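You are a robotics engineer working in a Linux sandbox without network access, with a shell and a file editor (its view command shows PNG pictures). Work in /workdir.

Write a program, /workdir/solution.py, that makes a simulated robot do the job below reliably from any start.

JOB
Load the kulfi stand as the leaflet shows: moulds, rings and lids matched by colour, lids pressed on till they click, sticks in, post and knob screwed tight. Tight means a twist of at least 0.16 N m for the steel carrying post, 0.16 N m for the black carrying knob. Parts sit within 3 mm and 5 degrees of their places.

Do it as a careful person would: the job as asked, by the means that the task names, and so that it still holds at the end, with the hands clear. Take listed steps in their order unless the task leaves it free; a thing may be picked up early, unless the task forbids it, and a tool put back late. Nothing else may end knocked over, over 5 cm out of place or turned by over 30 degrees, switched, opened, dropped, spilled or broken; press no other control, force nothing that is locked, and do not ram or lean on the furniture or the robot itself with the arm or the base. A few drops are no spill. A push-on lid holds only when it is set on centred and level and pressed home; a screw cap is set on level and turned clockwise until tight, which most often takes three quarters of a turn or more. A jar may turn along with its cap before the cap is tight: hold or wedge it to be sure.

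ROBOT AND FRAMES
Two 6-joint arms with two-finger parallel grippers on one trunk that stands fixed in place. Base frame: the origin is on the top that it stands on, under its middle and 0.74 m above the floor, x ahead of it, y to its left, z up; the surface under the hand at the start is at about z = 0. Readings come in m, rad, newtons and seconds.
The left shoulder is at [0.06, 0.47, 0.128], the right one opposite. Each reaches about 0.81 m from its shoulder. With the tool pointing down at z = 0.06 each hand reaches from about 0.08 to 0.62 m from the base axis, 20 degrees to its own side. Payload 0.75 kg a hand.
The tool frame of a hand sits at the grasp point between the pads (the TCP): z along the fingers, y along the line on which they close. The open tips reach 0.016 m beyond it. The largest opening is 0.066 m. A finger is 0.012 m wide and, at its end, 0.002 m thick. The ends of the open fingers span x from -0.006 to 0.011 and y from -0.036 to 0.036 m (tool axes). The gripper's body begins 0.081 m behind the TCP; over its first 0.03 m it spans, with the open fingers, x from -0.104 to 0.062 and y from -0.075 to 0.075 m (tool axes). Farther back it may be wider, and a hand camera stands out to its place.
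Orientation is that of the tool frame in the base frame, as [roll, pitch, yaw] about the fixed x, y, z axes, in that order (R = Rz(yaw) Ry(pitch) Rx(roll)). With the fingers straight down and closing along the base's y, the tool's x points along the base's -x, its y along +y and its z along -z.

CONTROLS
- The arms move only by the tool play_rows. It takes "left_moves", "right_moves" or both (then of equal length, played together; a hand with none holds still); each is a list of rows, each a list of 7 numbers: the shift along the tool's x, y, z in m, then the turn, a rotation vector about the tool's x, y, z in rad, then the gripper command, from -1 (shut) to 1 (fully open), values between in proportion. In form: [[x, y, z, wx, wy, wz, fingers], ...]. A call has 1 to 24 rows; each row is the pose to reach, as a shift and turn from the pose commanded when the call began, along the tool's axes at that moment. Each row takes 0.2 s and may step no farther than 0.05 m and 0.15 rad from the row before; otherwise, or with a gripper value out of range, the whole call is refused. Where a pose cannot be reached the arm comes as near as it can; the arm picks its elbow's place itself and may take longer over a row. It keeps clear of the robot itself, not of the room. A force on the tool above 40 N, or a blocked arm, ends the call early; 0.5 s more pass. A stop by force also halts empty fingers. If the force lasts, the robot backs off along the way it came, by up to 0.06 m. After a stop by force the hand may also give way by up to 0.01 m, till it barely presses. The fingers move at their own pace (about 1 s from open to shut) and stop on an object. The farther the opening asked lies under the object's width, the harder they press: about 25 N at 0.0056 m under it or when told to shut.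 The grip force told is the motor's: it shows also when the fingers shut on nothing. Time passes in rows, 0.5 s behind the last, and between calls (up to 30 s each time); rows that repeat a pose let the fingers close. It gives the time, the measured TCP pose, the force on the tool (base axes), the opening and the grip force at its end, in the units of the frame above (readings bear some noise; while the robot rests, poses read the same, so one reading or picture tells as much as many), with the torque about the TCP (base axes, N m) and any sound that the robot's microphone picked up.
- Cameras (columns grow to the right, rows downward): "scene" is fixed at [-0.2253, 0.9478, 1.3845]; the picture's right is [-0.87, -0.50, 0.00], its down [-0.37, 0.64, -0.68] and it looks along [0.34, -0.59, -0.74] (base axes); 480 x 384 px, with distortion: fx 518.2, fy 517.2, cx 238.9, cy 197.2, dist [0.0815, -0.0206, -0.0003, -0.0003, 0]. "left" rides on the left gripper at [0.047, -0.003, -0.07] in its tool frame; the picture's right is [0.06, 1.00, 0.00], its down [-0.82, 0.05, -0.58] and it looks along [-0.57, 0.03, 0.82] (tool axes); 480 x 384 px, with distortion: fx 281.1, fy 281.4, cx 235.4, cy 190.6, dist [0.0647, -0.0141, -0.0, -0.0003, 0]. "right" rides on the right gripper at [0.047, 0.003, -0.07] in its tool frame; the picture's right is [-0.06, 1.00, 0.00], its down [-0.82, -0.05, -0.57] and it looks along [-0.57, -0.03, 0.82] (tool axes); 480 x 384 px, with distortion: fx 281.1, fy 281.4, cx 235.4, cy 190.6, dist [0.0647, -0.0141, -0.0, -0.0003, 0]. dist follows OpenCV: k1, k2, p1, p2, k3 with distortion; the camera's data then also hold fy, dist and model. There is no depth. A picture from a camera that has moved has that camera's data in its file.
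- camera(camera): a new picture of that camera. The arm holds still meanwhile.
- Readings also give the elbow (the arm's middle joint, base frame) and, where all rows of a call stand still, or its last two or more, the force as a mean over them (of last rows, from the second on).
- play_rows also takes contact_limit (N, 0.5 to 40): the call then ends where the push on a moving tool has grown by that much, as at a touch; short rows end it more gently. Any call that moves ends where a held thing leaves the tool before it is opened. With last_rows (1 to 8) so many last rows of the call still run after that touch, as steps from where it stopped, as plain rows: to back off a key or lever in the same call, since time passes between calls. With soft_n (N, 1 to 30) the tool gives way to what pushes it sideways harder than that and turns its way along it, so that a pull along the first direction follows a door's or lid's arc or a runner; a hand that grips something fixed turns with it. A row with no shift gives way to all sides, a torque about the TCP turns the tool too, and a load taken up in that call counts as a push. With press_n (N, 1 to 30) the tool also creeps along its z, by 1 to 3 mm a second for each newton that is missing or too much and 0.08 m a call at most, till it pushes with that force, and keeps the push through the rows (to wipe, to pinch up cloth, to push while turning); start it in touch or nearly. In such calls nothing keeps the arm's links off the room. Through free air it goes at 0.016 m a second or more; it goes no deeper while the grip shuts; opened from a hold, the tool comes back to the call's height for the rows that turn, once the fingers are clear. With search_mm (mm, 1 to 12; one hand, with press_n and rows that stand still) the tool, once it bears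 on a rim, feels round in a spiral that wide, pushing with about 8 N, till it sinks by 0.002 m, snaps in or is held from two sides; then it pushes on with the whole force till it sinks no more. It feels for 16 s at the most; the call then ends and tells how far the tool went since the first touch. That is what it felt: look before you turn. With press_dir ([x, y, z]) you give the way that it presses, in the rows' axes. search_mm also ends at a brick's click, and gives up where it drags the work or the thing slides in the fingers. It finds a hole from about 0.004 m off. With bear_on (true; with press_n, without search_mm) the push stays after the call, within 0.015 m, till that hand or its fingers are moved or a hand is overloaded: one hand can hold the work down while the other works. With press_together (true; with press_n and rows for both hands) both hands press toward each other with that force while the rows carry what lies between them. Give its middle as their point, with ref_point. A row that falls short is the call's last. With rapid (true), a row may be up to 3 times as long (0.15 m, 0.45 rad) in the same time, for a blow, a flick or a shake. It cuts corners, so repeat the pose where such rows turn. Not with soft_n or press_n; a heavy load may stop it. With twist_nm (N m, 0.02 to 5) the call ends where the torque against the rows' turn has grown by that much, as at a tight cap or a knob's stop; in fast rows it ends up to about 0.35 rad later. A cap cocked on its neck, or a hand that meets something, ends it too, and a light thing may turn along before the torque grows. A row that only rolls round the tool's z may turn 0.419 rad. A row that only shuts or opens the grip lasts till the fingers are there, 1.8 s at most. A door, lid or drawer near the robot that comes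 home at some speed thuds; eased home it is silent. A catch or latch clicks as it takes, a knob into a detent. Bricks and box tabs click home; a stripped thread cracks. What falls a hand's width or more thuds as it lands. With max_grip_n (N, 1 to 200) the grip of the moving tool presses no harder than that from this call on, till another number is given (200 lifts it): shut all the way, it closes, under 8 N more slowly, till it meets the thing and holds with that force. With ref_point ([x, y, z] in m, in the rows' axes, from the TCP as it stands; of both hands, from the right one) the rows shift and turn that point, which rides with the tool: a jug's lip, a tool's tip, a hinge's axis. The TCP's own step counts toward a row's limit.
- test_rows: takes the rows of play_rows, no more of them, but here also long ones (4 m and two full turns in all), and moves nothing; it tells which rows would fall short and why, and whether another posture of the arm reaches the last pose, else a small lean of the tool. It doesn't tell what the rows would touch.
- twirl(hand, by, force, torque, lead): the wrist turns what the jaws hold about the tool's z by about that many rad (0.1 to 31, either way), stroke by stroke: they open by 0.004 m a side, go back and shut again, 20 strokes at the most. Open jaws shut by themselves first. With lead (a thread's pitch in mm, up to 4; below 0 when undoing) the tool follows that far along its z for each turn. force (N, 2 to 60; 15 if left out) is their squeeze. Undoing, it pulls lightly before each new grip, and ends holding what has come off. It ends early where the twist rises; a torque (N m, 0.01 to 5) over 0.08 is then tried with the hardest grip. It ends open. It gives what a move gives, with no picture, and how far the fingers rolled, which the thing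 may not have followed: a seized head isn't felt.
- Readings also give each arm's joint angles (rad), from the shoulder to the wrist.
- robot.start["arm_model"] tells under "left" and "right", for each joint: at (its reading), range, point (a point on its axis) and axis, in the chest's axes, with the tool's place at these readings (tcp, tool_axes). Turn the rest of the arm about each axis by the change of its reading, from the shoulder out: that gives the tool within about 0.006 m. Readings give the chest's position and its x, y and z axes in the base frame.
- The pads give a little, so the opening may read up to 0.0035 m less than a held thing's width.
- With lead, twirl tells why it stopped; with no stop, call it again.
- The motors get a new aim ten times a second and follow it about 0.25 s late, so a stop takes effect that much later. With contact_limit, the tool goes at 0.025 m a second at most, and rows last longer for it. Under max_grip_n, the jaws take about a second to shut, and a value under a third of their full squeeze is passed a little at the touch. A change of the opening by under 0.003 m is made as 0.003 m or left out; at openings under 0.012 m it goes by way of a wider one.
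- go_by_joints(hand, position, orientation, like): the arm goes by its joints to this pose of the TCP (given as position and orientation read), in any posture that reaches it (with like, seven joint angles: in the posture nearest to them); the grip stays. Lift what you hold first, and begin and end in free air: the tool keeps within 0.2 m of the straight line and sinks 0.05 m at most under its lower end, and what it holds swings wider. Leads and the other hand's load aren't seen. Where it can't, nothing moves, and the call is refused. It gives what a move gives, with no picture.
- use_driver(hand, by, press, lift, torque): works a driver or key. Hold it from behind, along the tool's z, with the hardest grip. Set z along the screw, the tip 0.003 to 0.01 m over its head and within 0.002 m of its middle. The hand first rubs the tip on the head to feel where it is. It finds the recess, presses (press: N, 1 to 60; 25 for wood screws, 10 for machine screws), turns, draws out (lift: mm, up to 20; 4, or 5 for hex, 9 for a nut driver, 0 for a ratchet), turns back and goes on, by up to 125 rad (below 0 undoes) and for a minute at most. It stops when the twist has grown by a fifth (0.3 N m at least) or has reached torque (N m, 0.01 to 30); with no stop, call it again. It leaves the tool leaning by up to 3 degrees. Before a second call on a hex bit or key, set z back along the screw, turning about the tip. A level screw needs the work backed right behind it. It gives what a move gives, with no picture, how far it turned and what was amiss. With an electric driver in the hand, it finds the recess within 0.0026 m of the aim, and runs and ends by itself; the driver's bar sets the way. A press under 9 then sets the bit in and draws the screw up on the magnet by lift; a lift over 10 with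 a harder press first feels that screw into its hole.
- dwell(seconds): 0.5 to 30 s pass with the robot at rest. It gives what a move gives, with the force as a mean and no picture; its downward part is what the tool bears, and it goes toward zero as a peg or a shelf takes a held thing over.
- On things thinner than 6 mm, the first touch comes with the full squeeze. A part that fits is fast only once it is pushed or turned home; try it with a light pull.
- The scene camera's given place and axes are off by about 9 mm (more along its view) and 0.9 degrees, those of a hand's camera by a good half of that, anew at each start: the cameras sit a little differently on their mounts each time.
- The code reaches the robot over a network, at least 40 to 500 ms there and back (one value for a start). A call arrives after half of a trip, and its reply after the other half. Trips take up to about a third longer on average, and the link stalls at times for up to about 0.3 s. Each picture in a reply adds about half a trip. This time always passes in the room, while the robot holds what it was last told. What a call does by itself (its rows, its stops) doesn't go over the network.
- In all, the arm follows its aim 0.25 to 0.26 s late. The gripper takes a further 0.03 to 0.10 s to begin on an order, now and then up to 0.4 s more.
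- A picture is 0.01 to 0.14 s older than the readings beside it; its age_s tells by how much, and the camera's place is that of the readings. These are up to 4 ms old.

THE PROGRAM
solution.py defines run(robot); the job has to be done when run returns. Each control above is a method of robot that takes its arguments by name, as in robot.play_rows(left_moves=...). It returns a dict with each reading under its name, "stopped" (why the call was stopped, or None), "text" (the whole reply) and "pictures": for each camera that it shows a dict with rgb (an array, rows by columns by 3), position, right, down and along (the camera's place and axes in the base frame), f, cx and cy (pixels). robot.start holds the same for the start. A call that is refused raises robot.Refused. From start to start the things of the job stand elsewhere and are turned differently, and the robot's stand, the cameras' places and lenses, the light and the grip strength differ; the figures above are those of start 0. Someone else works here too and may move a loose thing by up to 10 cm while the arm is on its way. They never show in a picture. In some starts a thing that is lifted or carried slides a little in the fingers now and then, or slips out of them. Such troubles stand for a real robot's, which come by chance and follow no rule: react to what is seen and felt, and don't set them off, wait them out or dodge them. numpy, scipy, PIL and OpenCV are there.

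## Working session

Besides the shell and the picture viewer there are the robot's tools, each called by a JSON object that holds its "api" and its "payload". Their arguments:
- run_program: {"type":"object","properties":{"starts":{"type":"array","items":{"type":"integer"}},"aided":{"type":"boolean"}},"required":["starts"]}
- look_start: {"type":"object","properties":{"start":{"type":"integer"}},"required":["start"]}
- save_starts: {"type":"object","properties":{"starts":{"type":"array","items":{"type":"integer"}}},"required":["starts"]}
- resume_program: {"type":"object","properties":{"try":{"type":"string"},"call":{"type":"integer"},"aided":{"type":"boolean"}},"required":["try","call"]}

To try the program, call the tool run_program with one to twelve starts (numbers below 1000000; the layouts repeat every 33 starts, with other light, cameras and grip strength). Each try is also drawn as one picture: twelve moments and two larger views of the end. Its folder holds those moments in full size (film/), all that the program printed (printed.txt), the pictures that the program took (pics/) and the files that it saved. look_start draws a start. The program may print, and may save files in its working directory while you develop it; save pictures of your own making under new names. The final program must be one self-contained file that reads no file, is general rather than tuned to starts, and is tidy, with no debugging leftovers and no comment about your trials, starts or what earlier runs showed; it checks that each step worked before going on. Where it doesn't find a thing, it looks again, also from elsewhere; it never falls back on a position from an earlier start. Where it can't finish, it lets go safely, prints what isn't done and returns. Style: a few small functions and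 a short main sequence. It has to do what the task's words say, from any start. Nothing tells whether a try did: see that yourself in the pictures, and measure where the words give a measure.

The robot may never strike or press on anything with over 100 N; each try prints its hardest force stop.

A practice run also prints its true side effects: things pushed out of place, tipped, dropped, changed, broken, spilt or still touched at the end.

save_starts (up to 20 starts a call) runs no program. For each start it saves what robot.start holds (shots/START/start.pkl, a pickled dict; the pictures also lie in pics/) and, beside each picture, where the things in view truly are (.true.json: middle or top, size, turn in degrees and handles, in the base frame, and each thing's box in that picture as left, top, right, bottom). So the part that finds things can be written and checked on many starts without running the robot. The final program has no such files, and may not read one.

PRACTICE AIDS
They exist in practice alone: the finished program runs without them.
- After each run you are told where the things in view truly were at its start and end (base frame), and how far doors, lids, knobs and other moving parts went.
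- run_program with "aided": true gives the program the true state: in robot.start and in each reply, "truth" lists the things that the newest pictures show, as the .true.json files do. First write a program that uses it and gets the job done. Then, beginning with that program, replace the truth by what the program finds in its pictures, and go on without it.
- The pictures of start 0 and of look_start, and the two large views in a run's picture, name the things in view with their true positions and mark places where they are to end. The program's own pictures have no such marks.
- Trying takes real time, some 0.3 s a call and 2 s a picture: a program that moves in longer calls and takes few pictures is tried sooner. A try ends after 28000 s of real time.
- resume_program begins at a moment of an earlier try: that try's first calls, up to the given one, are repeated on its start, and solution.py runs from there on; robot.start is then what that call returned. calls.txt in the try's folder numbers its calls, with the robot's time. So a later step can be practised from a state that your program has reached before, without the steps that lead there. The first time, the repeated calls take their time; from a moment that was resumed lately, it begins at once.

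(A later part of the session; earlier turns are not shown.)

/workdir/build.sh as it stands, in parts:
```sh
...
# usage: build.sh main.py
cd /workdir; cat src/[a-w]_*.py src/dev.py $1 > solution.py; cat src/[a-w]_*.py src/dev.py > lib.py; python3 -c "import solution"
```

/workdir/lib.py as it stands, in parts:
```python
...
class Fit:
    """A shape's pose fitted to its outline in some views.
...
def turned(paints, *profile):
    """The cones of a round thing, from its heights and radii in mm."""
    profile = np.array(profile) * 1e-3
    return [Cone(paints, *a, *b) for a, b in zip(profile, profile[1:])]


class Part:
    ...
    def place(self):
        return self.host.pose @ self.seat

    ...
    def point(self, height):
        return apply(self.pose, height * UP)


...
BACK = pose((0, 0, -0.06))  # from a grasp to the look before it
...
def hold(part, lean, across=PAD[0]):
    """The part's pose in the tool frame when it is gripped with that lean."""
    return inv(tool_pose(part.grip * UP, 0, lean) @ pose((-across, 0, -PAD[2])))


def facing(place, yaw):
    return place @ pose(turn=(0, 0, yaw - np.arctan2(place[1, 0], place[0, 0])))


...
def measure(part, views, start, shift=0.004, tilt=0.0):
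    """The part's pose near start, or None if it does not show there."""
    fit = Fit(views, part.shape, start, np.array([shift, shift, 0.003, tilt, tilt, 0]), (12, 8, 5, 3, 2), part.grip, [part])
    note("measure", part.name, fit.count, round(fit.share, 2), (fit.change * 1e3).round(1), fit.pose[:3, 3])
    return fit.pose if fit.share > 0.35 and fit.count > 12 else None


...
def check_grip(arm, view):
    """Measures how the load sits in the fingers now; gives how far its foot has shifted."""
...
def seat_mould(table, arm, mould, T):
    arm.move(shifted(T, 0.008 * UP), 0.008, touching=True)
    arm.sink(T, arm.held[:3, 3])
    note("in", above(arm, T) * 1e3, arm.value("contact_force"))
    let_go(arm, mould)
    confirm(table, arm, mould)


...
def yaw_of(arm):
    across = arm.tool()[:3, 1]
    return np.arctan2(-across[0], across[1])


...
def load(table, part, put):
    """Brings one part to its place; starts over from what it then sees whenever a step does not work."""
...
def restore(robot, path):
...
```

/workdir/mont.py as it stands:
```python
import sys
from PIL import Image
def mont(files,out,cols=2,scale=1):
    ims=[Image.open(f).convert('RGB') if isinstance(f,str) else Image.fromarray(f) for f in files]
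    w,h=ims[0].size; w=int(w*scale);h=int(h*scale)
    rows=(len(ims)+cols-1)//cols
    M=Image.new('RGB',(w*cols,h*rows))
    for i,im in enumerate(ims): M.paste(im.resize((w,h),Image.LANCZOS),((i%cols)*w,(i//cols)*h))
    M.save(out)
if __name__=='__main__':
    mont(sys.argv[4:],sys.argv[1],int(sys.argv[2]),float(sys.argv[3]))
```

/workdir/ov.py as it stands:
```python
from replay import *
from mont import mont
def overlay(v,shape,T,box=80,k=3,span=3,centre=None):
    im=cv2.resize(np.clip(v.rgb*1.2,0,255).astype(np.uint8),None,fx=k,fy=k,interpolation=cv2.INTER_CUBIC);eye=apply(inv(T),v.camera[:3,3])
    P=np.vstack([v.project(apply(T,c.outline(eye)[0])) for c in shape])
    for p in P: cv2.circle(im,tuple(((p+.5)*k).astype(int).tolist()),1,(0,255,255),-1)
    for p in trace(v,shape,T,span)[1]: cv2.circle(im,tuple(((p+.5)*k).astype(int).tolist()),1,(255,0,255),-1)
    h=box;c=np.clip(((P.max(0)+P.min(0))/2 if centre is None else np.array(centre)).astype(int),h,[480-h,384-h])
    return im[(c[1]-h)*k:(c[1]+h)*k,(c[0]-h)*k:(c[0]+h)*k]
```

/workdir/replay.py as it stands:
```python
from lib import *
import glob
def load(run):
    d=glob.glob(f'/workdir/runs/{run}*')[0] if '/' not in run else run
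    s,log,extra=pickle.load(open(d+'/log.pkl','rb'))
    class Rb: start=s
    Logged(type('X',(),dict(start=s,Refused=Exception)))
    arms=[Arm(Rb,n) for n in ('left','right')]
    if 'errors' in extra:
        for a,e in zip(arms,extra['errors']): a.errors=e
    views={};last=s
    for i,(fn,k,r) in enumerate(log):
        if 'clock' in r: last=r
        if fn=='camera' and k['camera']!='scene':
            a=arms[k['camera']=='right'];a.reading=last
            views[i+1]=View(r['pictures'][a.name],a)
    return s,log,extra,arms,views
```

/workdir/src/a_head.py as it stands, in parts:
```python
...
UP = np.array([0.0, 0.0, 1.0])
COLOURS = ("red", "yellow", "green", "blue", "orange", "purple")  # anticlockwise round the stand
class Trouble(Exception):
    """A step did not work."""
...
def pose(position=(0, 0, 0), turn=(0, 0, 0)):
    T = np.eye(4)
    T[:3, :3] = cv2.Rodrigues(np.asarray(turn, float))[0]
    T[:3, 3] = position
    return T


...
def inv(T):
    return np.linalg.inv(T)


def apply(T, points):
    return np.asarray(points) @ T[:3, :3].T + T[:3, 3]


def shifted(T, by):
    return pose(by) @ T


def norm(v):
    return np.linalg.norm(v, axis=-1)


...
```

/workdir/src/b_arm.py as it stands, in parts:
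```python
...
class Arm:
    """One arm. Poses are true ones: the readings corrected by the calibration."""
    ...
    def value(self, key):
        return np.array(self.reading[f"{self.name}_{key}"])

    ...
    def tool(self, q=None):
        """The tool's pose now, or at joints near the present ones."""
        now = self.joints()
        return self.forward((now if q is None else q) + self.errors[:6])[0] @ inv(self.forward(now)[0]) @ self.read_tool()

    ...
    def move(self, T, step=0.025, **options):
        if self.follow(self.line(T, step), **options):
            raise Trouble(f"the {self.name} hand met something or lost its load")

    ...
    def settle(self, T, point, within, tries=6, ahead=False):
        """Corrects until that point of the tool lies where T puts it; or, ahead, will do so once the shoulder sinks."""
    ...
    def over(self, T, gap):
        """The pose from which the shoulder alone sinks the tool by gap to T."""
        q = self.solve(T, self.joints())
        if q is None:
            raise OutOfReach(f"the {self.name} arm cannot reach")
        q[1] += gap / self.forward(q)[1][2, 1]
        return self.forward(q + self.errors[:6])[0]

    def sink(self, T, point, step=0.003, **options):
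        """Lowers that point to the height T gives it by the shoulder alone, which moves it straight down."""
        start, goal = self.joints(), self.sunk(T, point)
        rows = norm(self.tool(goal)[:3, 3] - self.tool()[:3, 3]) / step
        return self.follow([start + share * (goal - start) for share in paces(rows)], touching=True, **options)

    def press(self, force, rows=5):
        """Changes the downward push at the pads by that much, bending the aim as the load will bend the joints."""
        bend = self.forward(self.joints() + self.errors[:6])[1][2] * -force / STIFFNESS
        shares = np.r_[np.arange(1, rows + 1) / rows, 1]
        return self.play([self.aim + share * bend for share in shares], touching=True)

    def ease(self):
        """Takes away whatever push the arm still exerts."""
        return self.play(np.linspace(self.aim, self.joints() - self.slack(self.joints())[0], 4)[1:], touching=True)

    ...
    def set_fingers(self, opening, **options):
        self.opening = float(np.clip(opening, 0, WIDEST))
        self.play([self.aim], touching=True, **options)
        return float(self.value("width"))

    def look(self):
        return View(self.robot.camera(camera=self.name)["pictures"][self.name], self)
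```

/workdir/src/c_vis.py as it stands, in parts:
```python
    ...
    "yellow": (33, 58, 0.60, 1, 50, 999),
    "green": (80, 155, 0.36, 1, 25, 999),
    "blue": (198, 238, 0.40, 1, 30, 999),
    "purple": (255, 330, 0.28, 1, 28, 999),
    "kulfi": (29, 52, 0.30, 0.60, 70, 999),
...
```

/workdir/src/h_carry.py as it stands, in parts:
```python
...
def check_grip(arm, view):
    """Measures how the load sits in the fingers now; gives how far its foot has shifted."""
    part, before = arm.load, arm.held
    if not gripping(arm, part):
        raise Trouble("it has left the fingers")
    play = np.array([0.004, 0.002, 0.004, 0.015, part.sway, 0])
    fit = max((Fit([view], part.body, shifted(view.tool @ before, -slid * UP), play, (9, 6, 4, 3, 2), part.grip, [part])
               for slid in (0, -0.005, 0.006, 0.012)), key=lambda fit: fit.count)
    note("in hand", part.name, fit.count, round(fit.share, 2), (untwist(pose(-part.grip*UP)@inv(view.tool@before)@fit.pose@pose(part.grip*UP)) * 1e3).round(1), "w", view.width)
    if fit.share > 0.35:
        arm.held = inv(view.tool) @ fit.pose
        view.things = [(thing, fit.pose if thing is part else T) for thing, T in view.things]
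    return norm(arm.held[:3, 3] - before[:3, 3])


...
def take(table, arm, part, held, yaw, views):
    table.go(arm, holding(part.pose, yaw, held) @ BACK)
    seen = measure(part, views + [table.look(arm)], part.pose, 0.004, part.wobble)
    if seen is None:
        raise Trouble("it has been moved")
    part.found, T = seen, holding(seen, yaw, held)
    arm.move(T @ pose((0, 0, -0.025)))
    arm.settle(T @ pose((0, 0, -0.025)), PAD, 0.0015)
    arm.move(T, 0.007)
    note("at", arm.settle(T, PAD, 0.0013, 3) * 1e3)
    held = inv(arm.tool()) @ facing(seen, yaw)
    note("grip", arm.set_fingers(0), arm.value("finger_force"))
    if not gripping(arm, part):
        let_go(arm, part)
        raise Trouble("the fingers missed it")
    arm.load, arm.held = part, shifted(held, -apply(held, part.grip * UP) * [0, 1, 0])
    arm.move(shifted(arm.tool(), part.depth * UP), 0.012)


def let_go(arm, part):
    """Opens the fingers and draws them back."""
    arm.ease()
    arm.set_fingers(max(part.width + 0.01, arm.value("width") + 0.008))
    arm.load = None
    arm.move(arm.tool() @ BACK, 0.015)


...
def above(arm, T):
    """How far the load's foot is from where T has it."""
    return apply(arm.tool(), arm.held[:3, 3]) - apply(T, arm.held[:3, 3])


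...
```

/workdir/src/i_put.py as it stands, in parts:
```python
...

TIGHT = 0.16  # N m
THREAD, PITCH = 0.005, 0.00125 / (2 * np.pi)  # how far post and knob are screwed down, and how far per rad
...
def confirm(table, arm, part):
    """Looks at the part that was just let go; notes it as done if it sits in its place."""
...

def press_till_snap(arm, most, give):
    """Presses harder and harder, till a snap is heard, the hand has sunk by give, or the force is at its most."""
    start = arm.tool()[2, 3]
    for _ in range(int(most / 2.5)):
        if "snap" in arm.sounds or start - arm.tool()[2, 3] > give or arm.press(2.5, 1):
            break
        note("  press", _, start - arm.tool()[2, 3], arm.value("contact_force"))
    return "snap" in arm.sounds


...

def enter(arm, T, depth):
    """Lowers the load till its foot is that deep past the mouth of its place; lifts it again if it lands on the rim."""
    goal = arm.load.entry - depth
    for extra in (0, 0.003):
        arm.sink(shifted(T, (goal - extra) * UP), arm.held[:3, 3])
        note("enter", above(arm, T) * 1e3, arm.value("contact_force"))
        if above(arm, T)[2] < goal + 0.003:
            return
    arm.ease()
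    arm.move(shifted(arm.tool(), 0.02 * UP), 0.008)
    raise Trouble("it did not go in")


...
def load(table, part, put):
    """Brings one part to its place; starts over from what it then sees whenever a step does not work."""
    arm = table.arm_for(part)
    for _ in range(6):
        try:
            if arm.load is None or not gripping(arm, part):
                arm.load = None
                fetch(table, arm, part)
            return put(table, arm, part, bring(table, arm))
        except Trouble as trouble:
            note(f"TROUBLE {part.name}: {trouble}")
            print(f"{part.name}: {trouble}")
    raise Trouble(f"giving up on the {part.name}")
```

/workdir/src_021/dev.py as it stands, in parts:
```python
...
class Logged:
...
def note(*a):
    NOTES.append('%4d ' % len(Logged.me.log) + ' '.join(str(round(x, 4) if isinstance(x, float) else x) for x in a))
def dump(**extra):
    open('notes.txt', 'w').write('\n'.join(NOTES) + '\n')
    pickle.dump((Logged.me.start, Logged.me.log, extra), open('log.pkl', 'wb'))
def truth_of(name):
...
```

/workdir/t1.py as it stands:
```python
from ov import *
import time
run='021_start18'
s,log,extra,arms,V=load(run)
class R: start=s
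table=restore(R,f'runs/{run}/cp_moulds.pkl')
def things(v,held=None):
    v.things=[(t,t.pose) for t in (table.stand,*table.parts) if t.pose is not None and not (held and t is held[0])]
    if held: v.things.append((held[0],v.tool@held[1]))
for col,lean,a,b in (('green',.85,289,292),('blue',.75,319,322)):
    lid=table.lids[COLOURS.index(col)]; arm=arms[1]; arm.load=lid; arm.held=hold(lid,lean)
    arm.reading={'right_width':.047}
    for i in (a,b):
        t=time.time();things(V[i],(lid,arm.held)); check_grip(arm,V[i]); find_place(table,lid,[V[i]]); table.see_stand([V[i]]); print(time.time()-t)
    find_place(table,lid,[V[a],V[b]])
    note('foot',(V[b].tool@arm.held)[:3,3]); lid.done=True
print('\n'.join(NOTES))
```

```bash
cd /workdir; sed -i 's/def overlay(v,shape,T,box=80,k=3,span=3,centre=None):/def overlay(v,shape,T,box=80,k=3,span=3,centre=None,own=()):/; s/trace(v,shape,T,span)\[1\]/trace(v,shape,T,span,[(t.body,P) for t,P in v.things if t not in own])[1]/' ov.py
cat >> t1.py <<'E'
ims=[]
for col,lean,a,b in (('green',.85,289,292),('blue',.75,319,322)):
    lid=table.lids[COLOURS.index(col)]; arm=arms[1]; arm.load=lid; arm.held=hold(lid,lean); lid.done=False
    for i in (a,b):
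        things(V[i],(lid,arm.held)); check_grip(arm,V[i]); ims.append(overlay(V[i],lid.shape,V[i].tool@arm.held,110,2,own=[lid]))
    h=measure(lid.host,[V[a],V[b]],lid.host.pose); ims.append(overlay(V[b],lid.host.shape,h,110,2,centre=(230,110),own=[lid.host]))
mont(ims,'v/a.png',3,1)
E
python3 t1.py >/dev/null
```

```text
(no output)
```

View /workdir/v/a.png

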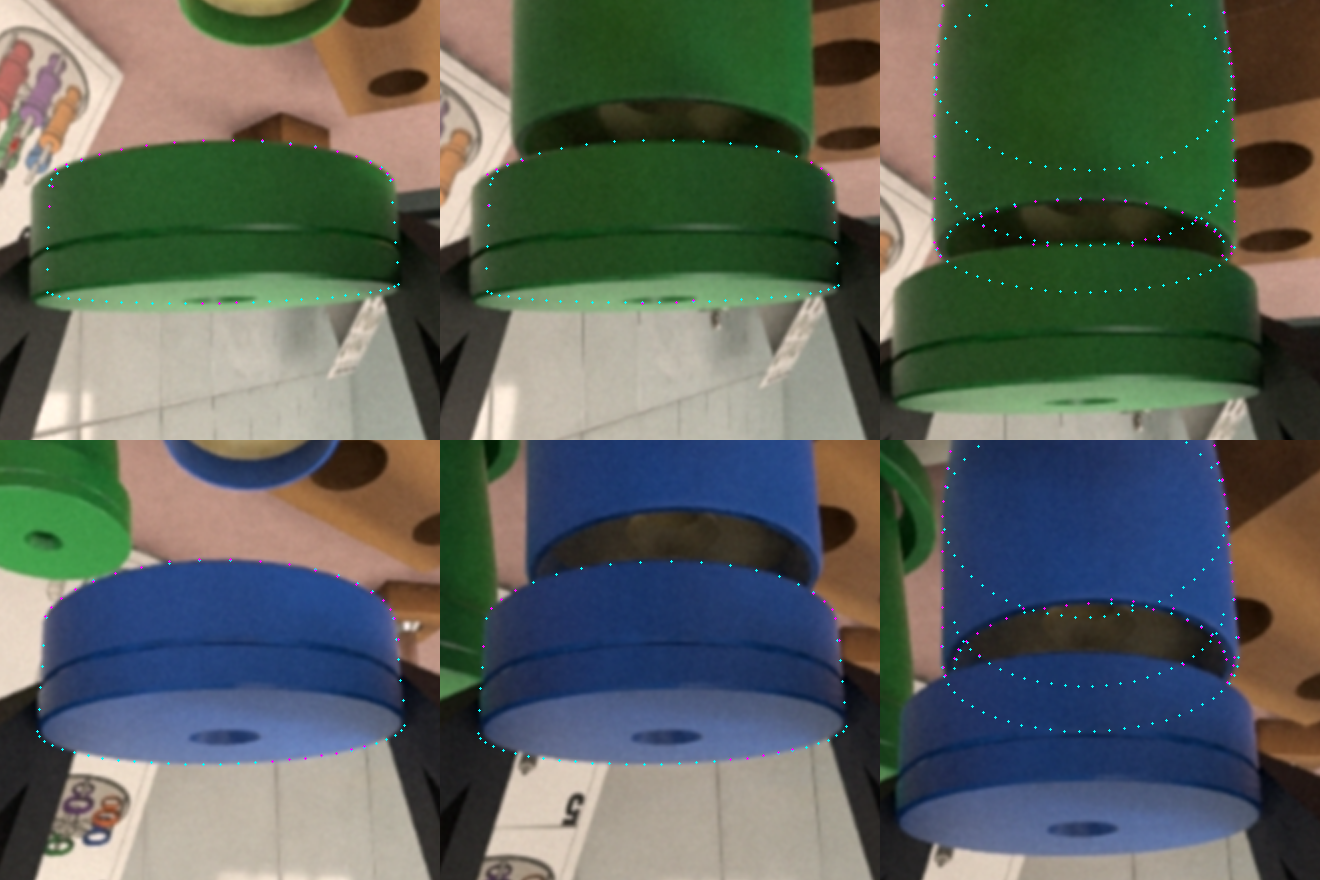

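```bash
cd /workdir; cat > t2.py <<'E'
from ov import *
run='021_start18'
s,log,extra,arms,V=load(run)
class R: start=s
table=restore(R,f'runs/{run}/cp_moulds.pkl')
arm=arms[1]
for col,lean,g,seen,a in (('green',.85,285,[0.2149,-0.0125,0.0011],289),('blue',.75,314,[0.3466,-0.3559,-0.0001],319)):
    lid=table.lids[COLOURS.index(col)]
    for c in (g,g+1,g+2):
        arm.reading=log[c-1][2]; T=arm.tool(); yaw=yaw_of(arm)
        print(c,log[c-1][0],'tool',T[:3,3],'lean',np.arccos(-T[2,2]),'held',(inv(T)@facing(pose(seen),yaw))[:3,3], arm.value('contact_force'))
    arm.reading=log[g-1][2];held=inv(arm.tool())@facing(pose(seen),yaw_of(arm))
    v=V[a]
    for sh in (lid.shape,turned((),(0,24.2),(14,24.5))):
      for spans in ((9,6,4,3,2),(20,14,9,6,4,3,2)):
        f=Fit([v],sh,v.tool@held,np.array([.004,.004,.004,.05,.05,0]),spans,lid.grip)
        print(col,f.count,f.share,f.change*1e3,(inv(v.tool)@f.pose)[:3,3])
    print(v.hsv[170:215:6,230].round(2))
print(arms[0].errors,arms[1].errors)
E
python3 t2.py
```

```text
285 play_rows tool [ 0.2122 -0.0158  0.0186] lean 0.841219519922066 held [ 0.0102 -0.0003  0.0149] [-3.4 -6.1  4.2]
286 play_rows tool [ 0.2138 -0.0141  0.0191] lean 0.8488357224090706 held [ 0.0122 -0.      0.0134] [-0.5 -3.4  0.9]
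287 play_rows tool [ 0.2126 -0.013   0.0394] lean 0.8426084214364309 held [ 0.0274 -0.0016  0.0269] [-0.9  0.2 -3.4]
green 20 0.5263157894736842 [-0.5222  0.4148 -0.0215  3.6933 24.5859 -0.    ] [0.0107 0.0002 0.0143]
green 21 0.525 [ 3.5097  0.4258 -2.752  22.9993 86.7257 -0.    ] [0.0105 0.0004 0.0186]
green 37 0.9736842105263158 [-2.6175  0.5825  1.1766  4.9756  5.8271  0.    ] [0.0111 0.0004 0.0121]
green 23 0.575 [ 3.5777  0.3768 -2.8133 23.7511 88.5271 -0.    ] [0.0105 0.0004 0.0187]
[[120.75   0.56  68.68]
 [121.92   0.56  70.66]
 [121.76   0.56  68.91]
 [123.46   0.43 102.22]
 [110.49   0.29 139.45]
 [120.51   0.47  96.77]
 [ 90.33   0.15 155.79]
 [ 46.61   0.09 153.31]]
314 play_rows tool [ 0.3445 -0.3589  0.02  ] lean 0.7484408934949035 held [0.011  0.     0.0172] [-3.9 -1.8  2.6]
315 play_rows tool [ 0.3456 -0.3585  0.0198] lean 0.7440891052366978 held [0.0115 0.0007 0.0164] [-3.4  0.2  0.8]
316 play_rows tool [ 0.3469 -0.3576  0.0402] lean 0.7432580455130707 held [0.0264 0.0009 0.0305] [-0.3  0.9 -4.6]
blue 27 0.6923076923076923 [-2.1806  0.5483  1.8833  6.657   7.1064  0.    ] [0.0114 0.0006 0.0143]
blue 27 0.6923076923076923 [-2.1606  0.5359  1.8743  5.8537  7.0547  0.    ] [0.0114 0.0006 0.0143]
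blue 38 0.9743589743589743 [-2.2455  0.5224  1.9355  3.2475  7.4511 -0.    ] [0.0114 0.0006 0.0142]
blue 37 0.9487179487179487 [-2.289   0.544   1.9535  3.4001  7.8871  0.    ] [0.0114 0.0006 0.0142]
[[222.17   0.47 104.91]
 [223.89   0.38 114.64]
 [222.89   0.42 130.41]
 [222.15   0.44 142.38]
 [220.7    0.67  84.7 ]
 [222.22   0.4  147.36]
 [224.94   0.27 141.8 ]
 [ 33.07   0.13 157.59]]
[ 0.0092  0.0006 -0.0034 -0.0403  0.0147  0.0335  0.0007  0.001  -0.0018 -0.001  -0.0026 -0.0026] [ 0.0387  0.0034 -0.0014 -0.0774 -0.0315 -0.0909  0.0043 -0.0072  0.0076  0.0023 -0.0013 -0.0036]
```

```bash
cd /workdir; python3 - <<'E'
p='src/c_vis.py'; s=open(p).read()
s=s.replace('"green": (80, 155, 0.36,','"green": (80, 155, 0.25,').replace('"blue": (198, 238, 0.40,','"blue": (198, 238, 0.27,').replace('"purple": (255, 330, 0.28,','"purple": (255, 330, 0.25,')
open(p,'w').write(s)
p='src/h_carry.py'; s=open(p).read()
old=s[s.index('    fit = max((Fit([view], part.body'):s.index('    note("in hand"')]
new='''    fit = None
    for forward, down in ((0, 0), (-3, 0), (3, 0), (0, -5), (0, 6), (0, 12), (-3, -4), (3, 8)):
        start = view.tool @ before @ pose((forward * 1e-3, 0, -down * 1e-3))
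        trial = Fit([view], part.body, start, play, (9, 6, 4, 3, 2), part.grip, [part])
        if fit is None or trial.count > fit.count + 2:
            fit = trial
        if fit.share > 0.85:
            break
'''
s=s.replace(old,new)
s=s.replace('''    held = inv(arm.tool()) @ facing(seen, yaw)
    note("grip", arm.set_fingers(0), arm.value("finger_force"))
''','''    note("grip", arm.set_fingers(0), arm.value("finger_force"))
    held = inv(arm.tool()) @ facing(seen, yaw)
''')
open(p,'w').write(s)

p='src/i_put.py'; s=open(p).read()
old=s[s.index('def press_till_snap'):s.index('def enter(')]
new='''def press_till_snap(arm, force, floor):
    """Presses harder by up to that force, till a snap is heard or the hand is down to floor."""
    for _ in range(round(force / 2.5)):
        if "snap" in arm.sounds or arm.tool()[2, 3] < floor or arm.press(2.5, 1):
            break
        note("  press", _, (arm.tool()[2, 3] - floor) * 1e3, arm.tool()[:2, 3] * 1e3, arm.value("contact_force"))
    return "snap" in arm.sounds


def back_off(arm, why):
    arm.ease()
    arm.move(shifted(arm.tool(), 0.02 * UP), 0.008)
    raise Trouble(why)


def press_from_above(table, arm, lid, T):
    """Presses a lid that lies loose on its mould home with the fingertips."""
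    seen = measure(lid, [table.look(arm)], lid.place, 0.004, 0.05)
    lid.found = lid.place if seen is None else seen
    if norm((lid.point(0) - lid.place[:3, 3]) * [1, 1, 0.7]) > 0.005:
        raise Trouble("it lies askew")
    tip = np.array([0.003 + 0.005 * np.clip(T[2, 0] / -0.1, -1, 1), 0, 0.016])
    T = shifted(T, lid.point(lid.height) - apply(T, tip))
    arm.opening = 0.026
    arm.move(arm.over(T, 0.015), 0.01)
    arm.settle(T, tip, 0.001, ahead=True)
    arm.sink(T, tip)
    snapped = press_till_snap(arm, 32, T[2, 3] - 0.012)
    arm.ease()
    arm.move(arm.tool() @ BACK, 0.015)
    if not snapped:
        raise Trouble("it did not click")


def press_lid(table, arm, lid, T):
    arm.sounds = ""
    arm.sink(shifted(T, 0.002 * UP), arm.held[:3, 3])
    note("in", above(arm, T) * 1e3, arm.value("contact_force"))
    if not press_till_snap(arm, 7.5, T[2, 3] + 0.005) and above(arm, T)[2] > 0.0065:
        back_off(arm, "it landed on the rim")
    snapped = press_till_snap(arm, 15, T[2, 3] - 0.003)
    note("end", above(arm, T) * 1e3)
    let_go(arm, lid)
    if not snapped:
        press_from_above(table, arm, lid, T)
    confirm(table, arm, lid)


'''
s=s.replace(old,new)
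s=s.replace('''    arm.ease()
    arm.move(shifted(arm.tool(), 0.02 * UP), 0.008)
    raise Trouble("it did not go in")''','''    back_off(arm, "it did not go in")''')
open(p,'w').write(s)

p='src/dev.py'; s=open(p).read()
s=s.replace("def dump(**extra):\n","def dump(**extra):\n    extra['rec'] = REC\n")
s+='''
REC = []
_look = Arm.look
def look_(self):
    v = _look(self); v.id = len(Logged.me.log); return v
Arm.look = look_
_measure, _check = measure, check_grip
def snap_(v): return (getattr(v, 'id', None), [(t.name, T) for t, T in v.things])
def measure(part, views, start, *a):
    r = _measure(part, views, start, *a); REC.append(('measure', part.name, [snap_(v) for v in views], start, a, r)); return r
def check_grip(arm, view):
    b, sv = arm.held, snap_(view); r = _check(arm, view); REC.append(('grip', arm.load.name, [sv], b, (), arm.held)); return r
'''
open(p,'w').write(s)
E
sed -i "s/^STOP = .*/STOP = 'sticks'/" ex/full.py; sed -i 's/for _ in range(6):\n        try/XX/' src/i_put.py; python3 - <<'E'
p='/workdir/src/i_put.py'; s=open(p).read()
s=s.replace("    for _ in range(6):\n        try:","    for _ in range(TRIES):\n        try:").replace("TIGHT = 0.16  # N m","TRIES = 3\nTIGHT = 0.16  # N m")
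open(p,'w').write(s)
E
./build.sh ex/full.py
```

```text
(no output)
```

{"api": "run_program", "payload": {"starts": [38,51,34]}}

```text
start 38: the program ran to its end; ended at 633 s after 452 calls; force stops 0; side effects: ku stick5 is still touched; picture: runs/022_start38/film.png
truly, at the start (base frame, m): kulfi stand middle [0.318, 0.027, 0.034], turned -91.0 degrees; red kulfi mould middle [0.382, 0.204, 0.054], turned -93.0 degrees; kulfi stick middle [0.451, -0.119, 0.051], turned -89.0 degrees; yellow kulfi mould middle [0.137, 0.21, 0.048], turned 45.0 degrees; kulfi stick middle [0.452, -0.174, 0.051], turned -89.0 degrees; green kulfi mould middle [0.457, 0.201, 0.054], turned -93.0 degrees; kulfi stick middle [0.454, -0.229, 0.051], turned -89.0 degrees; blue kulfi mould middle [0.215, 0.251, 0.048], turned -144.0 degrees; orange kulfi mould middle [0.386, 0.284, 0.054], turned -93.0 degrees; kulfi stick middle [0.512, -0.172, 0.051], turned -89.0 degrees; purple kulfi mould middle [0.461, 0.281, 0.054], turned -93.0 degrees; kulfi stick middle [0.514, -0.227, 0.051], turned -89.0 degrees; red mould lid middle [0.327, -0.203, 0.007], turned -117.0 degrees; yellow mould lid middle [0.116, -0.291, 0.007], turned 166.0 degrees; green mould lid middle [0.152, -0.087, 0.007], turned 163.0 degrees; blue mould lid middle [0.351, -0.332, 0.007], turned -166.0 degrees
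truly, at the end (base frame, m): kulfi stand middle [0.318, 0.027, 0.034], turned -91.0 degrees; red kulfi mould middle [0.316, -0.042, 0.056], turned -117.0 degrees; kulfi stick middle [0.451, -0.119, 0.051], turned -89.0 degrees; yellow kulfi mould middle [0.376, -0.01, 0.056], turned 60.0 degrees; kulfi stick middle [0.452, -0.174, 0.051], turned -89.0 degrees; green kulfi mould middle [0.378, 0.059, 0.056], turned -95.0 degrees; kulfi stick middle [0.454, -0.229, 0.051], turned -89.0 degrees; blue kulfi mould middle [0.32, 0.094, 0.056], turned -144.0 degrees; kulfi stick middle [0.511, -0.117, 0.051], turned -89.0 degrees; orange kulfi mould middle [0.259, 0.062, 0.056], turned -128.0 degrees; kulfi stick middle [0.32, 0.101, 0.173], turned -40.0 degrees; purple kulfi mould middle [0.258, -0.006, 0.056], turned -137.0 degrees; kulfi stick middle [0.514, -0.227, 0.051], turned -89.0 degrees; red mould lid middle [0.316, -0.042, 0.101], turned -155.0 degrees; green mould lid middle [0.378, 0.059, 0.101], turned 141.0 degrees; blue mould lid middle [0.32, 0.094, 0.101], turned -140.0 degrees
purple lid: the fingers missed it
blue mould's stick: it did not go in
blue mould's stick: it did not go in
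blue mould's stick: it did not go in
FAILED giving up on the blue mould's stick

start 51: the program ran to its end; ended at 401 s after 259 calls; force stops 0; side effects: ku lid blue is still touched; picture: runs/022_start51/film.png
truly, at the start (base frame, m): kulfi stand middle [0.409, 0.077, 0.034], turned -79.0 degrees; red kulfi mould middle [0.37, 0.245, 0.054], turned -90.0 degrees; kulfi stick middle [0.482, -0.118, 0.051], turned -97.0 degrees; yellow kulfi mould middle [0.2, 0.369, 0.048], turned -92.0 degrees; kulfi stick middle [0.475, -0.173, 0.051], turned -97.0 degrees; kulfi stick middle [0.469, -0.227, 0.051], turned -97.0 degrees; blue kulfi mould middle [0.137, 0.242, 0.048], turned -53.0 degrees; kulfi stick middle [0.541, -0.125, 0.051], turned -97.0 degrees; orange kulfi mould middle [0.414, 0.397, 0.048], turned 118.0 degrees; kulfi stick middle [0.535, -0.18, 0.051], turned -97.0 degrees; purple kulfi mould middle [0.445, 0.325, 0.054], turned -90.0 degrees; kulfi stick middle [0.528, -0.235, 0.051], turned -97.0 degrees; red mould lid middle [0.38, -0.232, 0.007], turned -105.0 degrees; yellow mould lid middle [0.089, -0.279, 0.007], turned -107.0 degrees; blue mould lid middle [0.341, -0.359, 0.007], turned -9.0 degrees; orange mould lid middle [0.385, -0.109, 0.007], turned -108.0 degrees
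truly, at the end (base frame, m): kulfi stand middle [0.409, 0.077, 0.034], turned -79.0 degrees; red kulfi mould middle [0.422, 0.009, 0.056], turned -106.0 degrees; kulfi stick middle [0.482, -0.118, 0.051], turned -97.0 degrees; yellow kulfi mould middle [0.473, 0.055, 0.056], turned 87.0 degrees; kulfi stick middle [0.475, -0.173, 0.051], turned -97.0 degrees; green kulfi mould middle [0.46, 0.121, 0.056], turned -105.0 degrees; kulfi stick middle [0.469, -0.227, 0.051], turned -97.0 degrees; blue kulfi mould middle [0.395, 0.144, 0.056], turned -25.0 degrees; kulfi stick middle [0.541, -0.125, 0.051], turned -97.0 degrees; orange kulfi mould middle [0.345, 0.098, 0.056], turned 76.0 degrees; kulfi stick middle [0.535, -0.18, 0.051], turned -97.0 degrees; purple kulfi mould middle [0.358, 0.031, 0.056], turned -127.0 degrees; kulfi stick middle [0.528, -0.235, 0.051], turned -97.0 degrees; red mould lid middle [0.38, -0.232, 0.007], turned -105.0 degrees; green mould lid middle [0.46, 0.121, 0.101], turned -149.0 degrees; blue mould lid middle [0.342, -0.36, 0.029], turned -9.0 degrees
blue lid: its place is out of reach
blue lid: its place is out of reach
blue lid: its place is out of reach
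FAILED giving up on the blue lid

start 34: the program ran to its end; ended at 671 s after 431 calls; force stops 0; side effects: ku stick1 is still touched; picture: runs/022_start34/film.png
truly, at the start (base frame, m): kulfi stand middle [0.378, 0.005, 0.034], turned -95.0 degrees; red kulfi mould middle [0.327, 0.181, 0.054], turned -91.0 degrees; kulfi stick middle [0.387, -0.19, 0.051], turned -80.0 degrees; yellow kulfi mould middle [0.11, 0.292, 0.048], turned 72.0 degrees; kulfi stick middle [0.396, -0.244, 0.051], turned -80.0 degrees; green kulfi mould middle [0.402, 0.18, 0.054], turned -91.0 degrees; kulfi stick middle [0.405, -0.299, 0.051], turned -80.0 degrees; blue kulfi mould middle [0.206, 0.06, 0.048], turned -62.0 degrees; kulfi stick middle [0.446, -0.18, 0.051], turned -80.0 degrees; orange kulfi mould middle [0.329, 0.261, 0.054], turned -91.0 degrees; kulfi stick middle [0.455, -0.234, 0.051], turned -80.0 degrees; purple kulfi mould middle [0.404, 0.26, 0.054], turned -91.0 degrees; kulfi stick middle [0.464, -0.289, 0.051], turned -80.0 degrees; red mould lid middle [0.297, -0.247, 0.007], turned -90.0 degrees; yellow mould lid middle [0.196, -0.325, 0.007], turned 61.0 degrees; green mould lid middle [0.103, -0.032, 0.007], turned -79.0 degrees
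truly, at the end (base frame, m): kulfi stand middle [0.378, 0.005, 0.034], turned -95.0 degrees; red kulfi mould middle [0.372, -0.062, 0.056], turned -68.0 degrees; kulfi stick middle [0.382, 0.066, 0.173], turned -44.0 degrees; yellow kulfi mould middle [0.434, -0.034, 0.056], turned 24.0 degrees; kulfi stick middle [0.396, -0.245, 0.051], turned -80.0 degrees; green kulfi mould middle [0.44, 0.033, 0.056], turned -100.0 degrees; kulfi stick middle [0.406, -0.299, 0.051], turned -80.0 degrees; blue kulfi mould middle [0.385, 0.073, 0.056], turned -39.0 degrees; kulfi stick middle [0.446, -0.181, 0.051], turned -80.0 degrees; orange kulfi mould middle [0.323, 0.044, 0.056], turned -113.0 degrees; kulfi stick middle [0.455, -0.235, 0.051], turned -80.0 degrees; purple kulfi mould middle [0.317, -0.024, 0.056], turned -125.0 degrees; kulfi stick middle [0.465, -0.289, 0.051], turned -80.0 degrees; red mould lid middle [0.372, -0.062, 0.101], turned -133.0 degrees; green mould lid middle [0.44, 0.033, 0.101], turned -144.0 degrees; blue mould lid middle [0.385, 0.073, 0.101], turned -26.0 degrees
blue mould's stick: it does not sit in its place
blue mould's stick: the right arm cannot reach
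blue mould's stick: it did not go in
FAILED giving up on the blue mould's stick
```

```bash
cd /workdir; cat > n.sh <<'E'
#!/bin/bash
# n.sh run from-pattern [to-pattern]
sed -n "/${2:-=====}/,/${3:-ZZZZ}/p" /workdir/runs/$1*/notes.txt | grep -v -e calib -e survey | tr -s ' ' | sed 's/\[ /[/g; s/ \]/]/g; s/-0\. /0 /g; s/\b0\. /0 /g' | cut -c1-${W:-150}
E
chmod +x n.sh; ./n.sh 022_start38 "CHECKPOINT moulds" | grep -v -e "  press" 
```

```text
 217 CHECKPOINT moulds
 217 ===== blue lid
 220 measure blue lid 55 0.98 [2. 0.4 0.4 0 0 0.] [0.342 -0.3336 0.0004]
 220 plan blue lid cost 0.4548 lean 0.35 turn -0.0
 222 measure blue lid 54 0.96 [0.4 -0.7 0.3 0 0 -0.] [0.3425 -0.3343 0.0008]
 225 at [-0.2516 0.202 0.7413]
 226 grip 0.0475 33.3
 227 leave 0.2296 -0.3
 229 in hand blue lid 34 0.89 [-1. 0.8 0.4 -4. 6.8 -0.] w 0.0475
 229 measure blue mould 85 0.94 [-0.8 0.1 -1. 0 0 0.] [0.3186 0.0932 0.0076]
 232 in hand blue lid 28 0.97 [-0.3 -0.1 0.1 -4.5 -0.6 -0.] w 0.0475
 232 measure blue mould 120 0.93 [-0.6 0 -0.6 0 0 0.] [0.3185 0.093 0.008]
 234 over [-0.4858 -0.1948 -0.] [0.6461 0.5746 22.7115]
 235 in [1.4664 2.421 8.6193] [-0.3 -0.6 4.3]
 236 press 0 -3.1518 [321.2278 95.1591] [-3.3 -10.1 1.8]
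 237 press 0 4.2952 [321.8245 95.6103] [1.5 3.2 6.7]
 238 ! play_rows None {'heard': 'snap'}
 238 press 1 2.5247 [321.305 96.1637] [3. 7.9 12.3]
 238 end [1.2187 2.2555 -0.4632]
 242 stand 64 0.39 [-0.5 -0.9 0 0 0.3 -5.1] [0.3145 0.025 -0.]
 242 measure blue lid 44 1.0 [0.2 -0.3 -0.2 1.7 -0.2 -0.] [0.3177 0.0927 0.0949]
 242 ===== green lid
 244 measure green lid 53 0.95 [-0.1 1.3 -0.1 0 0 0.] [0.1479 -0.0837 -0.0001]
 244 plan green lid cost 0.4 lean 0.3 turn -0.0
 246 measure green lid 54 0.96 [0.3 -0.2 0.1 0 0 -0.] [0.1481 -0.0839 0.]
 248 at [-0.006 0.5591 -0.6162]
 249 grip 0.0479 33.1
 250 leave 0.3126 -0.0
 252 in hand green lid 31 0.79 [-0.6 0.7 0.6 -0.9 3.7 0.] w 0.0479
 252 measure green mould 73 0.82 [-0.8 0.9 -1.5 0 0 -0.] [0.3759 0.0567 0.0069]
 255 in hand green lid 27 0.9 [-0.1 -0.1 0 0.8 -3.4 0.] w 0.0479
 255 measure green mould 75 0.56 [-0.6 1. -1.1 0 0 -0.] [0.376 0.0565 0.0074]
 257 over [-0.3125 -0.2491 -0.] [0.5062 0.572 20.4225]
 258 in [1.2663 2.5165 8.3259] [-2.1 -4.4 2.8]
 259 press 0 -2.1005 [379.2485 60.687] [-5.4 -10.3 2.6]
 260 press 0 5.1973 [379.5022 60.9449] [-5.2 -9.9 4.2]
 261 press 1 3.1237 [379.8822 61.6736] [2.6 3.3 10.6]
 262 ! play_rows None {'heard': 'snap'}
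 262 press 2 2.1648 [379.2169 61.5517] [-1.6 -3.2 11.4]
 262 end [0.9258 2.4688 -0.7933]
 266 stand 52 0.33 [0.1 -1.6 -0.1 0 0 -23.2] [0.3129 0.025 -0.0001]
 266 measure green lid 43 1.0 [-0.4 0.4 -1. -1.9 0.9 -0.] [0.3755 0.0563 0.0942]
 266 ===== orange lid
 268 measure orange lid 50 0.89 [-0.5 1.1 -0.7 0 0 0.] [0.3695 -0.1259 -0.0007]
 268 plan orange lid cost 1.1878 lean 0.2 turn -0.3
 270 measure orange lid 55 0.98 [-0.3 -0.4 1.6 0 0 -0.] [0.3691 -0.1262 0.0009]
 276 at [-1.312 -0.2171 -1.659]
 277 grip 0.0469 33.2
 278 leave 0.0 -0.0
 280 in hand orange lid 34 0.87 [-1. 0.6 0.3 -0.7 3. 0.] w 0.0469
 280 measure orange mould 66 0.85 [-0.1 0.1 -0.5 0 0 0.] [0.2575 0.062 0.0079]
 283 in hand orange lid 28 0.97 [-0.1 -0.1 0.1 3.1 -2. 0.] w 0.0469
 283 measure orange mould 89 0.8 [-0.3 0.3 -0.9 0 0 0.] [0.2577 0.0622 0.0076]
 289 over [0.0054 1.6243 -0.] [0.1184 -1.2947 18.0738]
 290 in [0.818 -2.0243 4.5747] [-1.3 -5.2 -0.8]
 291 press 0 3.9754 [259.1314 63.5381] [-2.5 -6.8 1.2]
 292 press 1 3.8989 [259.1176 63.6255] [-2. -8.7 4.6]
 293 press 2 3.7219 [259.1471 63.6548] [-2.6 -6.6 7.7]
 294 ! play_rows None {'heard': 'snap'}
 294 press 3 2.6091 [259.0474 64.0963] [0.4 -2. 11.3]
 294 end [-0.4404 -1.6322 -0.3131]
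 298 stand 122 0.51 [-0.1 0.6 -0.1 0 0.2 5.5] [0.3151 0.0251 -0.0001]
 298 measure orange lid 43 1.0 [0.3 -0.5 0.1 1. 0.4 -0.] [0.2574 0.0614 0.0951]
 298 ===== yellow lid
 300 measure yellow lid 45 0.8 [-1.2 -1.8 -0.4 0 0 -0.] [0.1078 -0.2878 -0.0004]
 300 plan yellow lid cost 0.075 lean 0.15 turn -0.0
 302 measure yellow lid 55 0.98 [0.5 -0.7 1.5 0 0 -0.] [0.1083 -0.2884 0.0011]
 306 at [0.6215 -0.6979 0.1411]
 307 grip 0.0482 33.0
 308 leave 0.0 -0.0
 310 in hand yellow lid 35 0.9 [-0.9 0.8 -0.1 0.4 5.7 -0.] w 0.0482
 310 measure yellow mould 69 0.84 [-0.4 0.2 -0.4 0 0 0.] [0.3727 -0.0112 0.008]
 313 in hand yellow lid 29 0.94 [-0.3 -0.1 0.2 3.6 -2.6 -0.] w 0.0482
 313 measure yellow mould 86 0.83 [-0.2 0.2 -0.1 0 0 0.] [0.3726 -0.0113 0.0083]
 313 over [0.4295 -0.3173 -0.] [-0.2413 0.5947 17.1411]
 314 in [-1.2863 0.5561 8.4491] [-4.4 -7.3 4.3]
 315 press 0 2.9575 [375.2934 -7.9918] [2.5 3.1 11.3]
 316 press 1 2.6958 [374.9623 -8.4936] [-0.2 -1.3 12.]
 317 press 2 1.1953 [375.358 -8.5108] [2.7 1.7 14.7]
 318 ! play_rows None {'heard': 'snap'}
 318 press 0 1.6278 [372.8958 -9.0499] [-2.6 -4.3 10.4]
 318 end [-2.2837 -0.1177 -1.3095]
 322 stand 85 0.38 [-0.1 0.3 -0.1 -0.1 -0.1 4.1] [0.3154 0.0252 -0.0001]
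 322 measure yellow lid 43 1.0 [1. -0.9 0.3 -0.2 -0.2 0.] [0.3719 -0.0122 0.0955]
 322 ===== purple lid
 324 measure purple lid 53 0.95 [-0.4 1.3 0.4 0 0 -0.] [0.1416 -0.1887 0.0004]
 324 plan purple lid cost 0.1412 lean 0.2 turn -0.0
 326 measure purple lid 54 0.96 [0.5 -0.3 0.5 0 0 -0.] [0.1422 -0.1891 0.0009]
 330 at [1.0272 0.699 1.2639]
 331 grip 0.0 25.0
 334 TROUBLE purple lid: the fingers missed it
 336 measure purple lid 0 0.0 [0 0 0 0 0 0.] [0.1422 -0.1891 0.0009]
 358 measure purple lid 52 0.93 [1.7 -0.1 0.9 0 0 0.] [0.1227 -0.2801 0.0009]
 358 plan purple lid cost 0.1412 lean 0.2 turn -0.0
 360 measure purple lid 54 0.96 [0.4 -0.5 -0.1 0 0 0.] [0.1231 -0.2807 0.0008]
 362 at [0.1524 0.5105 1.4371]
 363 grip 0.0472 32.4
 364 leave 0.18 0.6
 366 in hand purple lid 33 0.87 [-0.2 0.7 -0.1 0 2.7 -0.] w 0.0469
 366 measure purple mould 60 0.78 [-0.7 -0.5 -1.2 0 0 -0.] [0.2547 -0.0056 0.0072]
 369 in hand purple lid 24 0.86 [-0.5 -0.1 0.4 -0.2 0 0.] w 0.0469
 369 measure purple mould 81 0.72 [-0.6 -0.4 -0.7 0 0 0.] [0.2548 -0.0057 0.0078]
 371 over [-0.7561 0.3108 -0.] [0.8901 -0.0308 15.3844]
 372 in [-0.6437 0.1926 7.1924] [-2.7 -6.3 8.1]
 373 press 0 0.3233 [255.3209 -4.8782] [-2.3 -4.5 8.7]
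 374 press 1 -3.0998 [256.1274 -3.9408] [0.3 2.2 8.8]
 375 press 0 3.6033 [255.5724 -5.04] [-2.2 -3.7 9.9]
 376 ! play_rows None {'heard': 'snap'}
 376 press 1 2.0345 [256.1501 -5.6036] [-1.2 -2.2 13.3]
 376 end [0.9649 -1.443 -0.9484]
 380 stand 136 0.41 [0.4 0.1 0.1 -0.1 -0.1 1.6] [0.3155 0.0248 0.0001]
 380 measure purple lid 38 0.88 [-1.2 -0.5 -1.1 2.6 0.4 0.] [0.2549 -0.0056 0.0942]
 380 ===== red lid
 382 measure red lid 56 1.0 [-1.8 0.9 0.1 0 0 0.] [0.3202 -0.2041 0.0001]
 382 plan red lid cost 0.27 lean 0.2 turn -0.0
 384 measure red lid 54 0.96 [0.3 -0.2 0.5 0 0 -0.] [0.3205 -0.2043 0.0006]
 387 at [-0.9787 -0.2285 0.6046]
 388 grip 0.0475 32.6
 389 leave 0.27 -0.9
 391 in hand red lid 32 0.84 [-0.8 0.6 0.5 1. 2.3 0.] w 0.0475
 391 measure red mould 74 0.9 [-0.9 0.5 -0.6 0 0 0.] [0.3134 -0.0423 0.008]
 394 in hand red lid 29 0.91 [-0.3 0 0.1 2.1 -2.6 0.] w 0.0475
 394 measure red mould 91 0.93 [-0.9 0.6 -0.7 0 0 0.] [0.3134 -0.0423 0.0079]
 397 over [-0.8344 0.2855 -0.] [0.9599 -0.0412 14.3314]
 398 in [2.8474 0.3722 6.2968] [-1.5 -1.8 3.2]
 399 press 0 -3.8327 [317.5011 -42.6345] [-2.1 -3.1 3.7]
 400 press 0 3.4542 [317.6685 -42.5753] [-0.5 -0.7 6.7]
 401 press 1 2.8139 [316.8839 -42.609] [-1.6 -2.9 9.]
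 402 ! play_rows None {'heard': 'snap'}
 402 press 2 2.1837 [315.9679 -42.5619] [-1.3 0 13.]
 402 end [-0.8592 -0.2824 -0.7867]
 406 stand 129 0.43 [-0.8 -0.1 -0.1 0.3 0.3 -7.9] [0.3155 0.0256 -0.0001]
 406 measure red lid 43 1.0 [0.2 0.6 -0.6 -0.7 1.1 0.] [0.3128 -0.0425 0.0946]
 406 CHECKPOINT lids
 406 ===== blue mould's stick
 408 measure blue mould's stick 103 0.94 [5.1 0.8 4.5 24.2 4.3 0.] [0.5068 -0.1755 0.0045]
 408 plan blue mould's stick cost 0.3933 lean 0.4 turn -0.3
 410 measure blue mould's stick 163 0.76 [-0.6 -0.6 2.2 3.9 -3.1 0.] [0.5064 -0.1758 0.0068]
 414 at [-0.9428 0.7392 0.4948]
 415 grip 0.0109 33.0
 416 leave 0.0 -0.0
 418 in hand blue mould's stick 46 0.71 [0.4 0.5 -0.6 0.4 62.4 0.] w 0.0109
 418 measure blue lid 36 0.88 [0 -0.5 -1.1 0 0 -0.] [0.3182 0.0935 0.094]
 421 in hand blue mould's stick 51 0.77 [1. 0 -0.5 2.1 41.2 -0.] w 0.0109
 421 measure blue lid 60 0.88 [0.2 -0.4 -1.1 0 0 -0.] [0.3183 0.0933 0.0941]
 426 over [0.3717 -0.0162 0.] [-0.3315 0.1052 86.124]
 427 enter [1.9332 1.5815 49.9634] [-4.7 -10.1 -0.4]
 428 enter [3.894 5.6768 49.8815] [-0.8 -2.9 8.6]
 430 TROUBLE blue mould's stick: it did not go in
 430 leave 0.0 -0.0
 432 in hand blue mould's stick 42 0.65 [0 0.1 0.1 -2.2 12. 0.] w 0.0109
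 432 measure blue lid 35 0.88 [0.6 -0.1 -0.8 0 0 0.] [0.3186 0.093 0.0943]
 435 in hand blue mould's stick 49 0.74 [1.4 0 -0.9 4.5 23.6 0.] w 0.0109
 435 measure blue lid 59 0.89 [0.7 -0.3 -0.6 0 0 -0.] [0.3184 0.0928 0.0945]
 437 over [0.3266 -0.7381 -0.] [-0.2744 0.8524 56.7281]
 438 enter [-1.0369 1.3877 49.0907] [-1.6 -6.1 3.2]
 439 enter [-0.4136 4.2538 48.7883] [0.8 2.8 9.4]
 441 TROUBLE blue mould's stick: it did not go in
 441 leave 0.0 -0.0
 443 in hand blue mould's stick 52 0.79 [-0.7 0.1 0.6 -4.6 12. 0.] w 0.0109
 443 measure blue lid 37 0.88 [1. -0.1 -0.7 0 0 0.] [0.3185 0.0926 0.0945]
 446 in hand blue mould's stick 52 0.79 [0.1 0 0 -2.5 6.3 0.] w 0.0109
 446 measure blue lid 58 0.88 [1. -0.3 -0.9 0 0 -0.] [0.3184 0.0926 0.0943]
 448 over [0.1224 0.1541 -0.] [-0.0257 0.0593 62.7841]
 449 enter [-0.5373 2.6471 49.553] [-3.2 -7.8 1.9]
 450 enter [-0.1884 5.9627 49.1795] [-2.6 -7.1 6.]
 452 TROUBLE blue mould's stick: it did not go in
 452 FAILED giving up on the blue mould's stick
```

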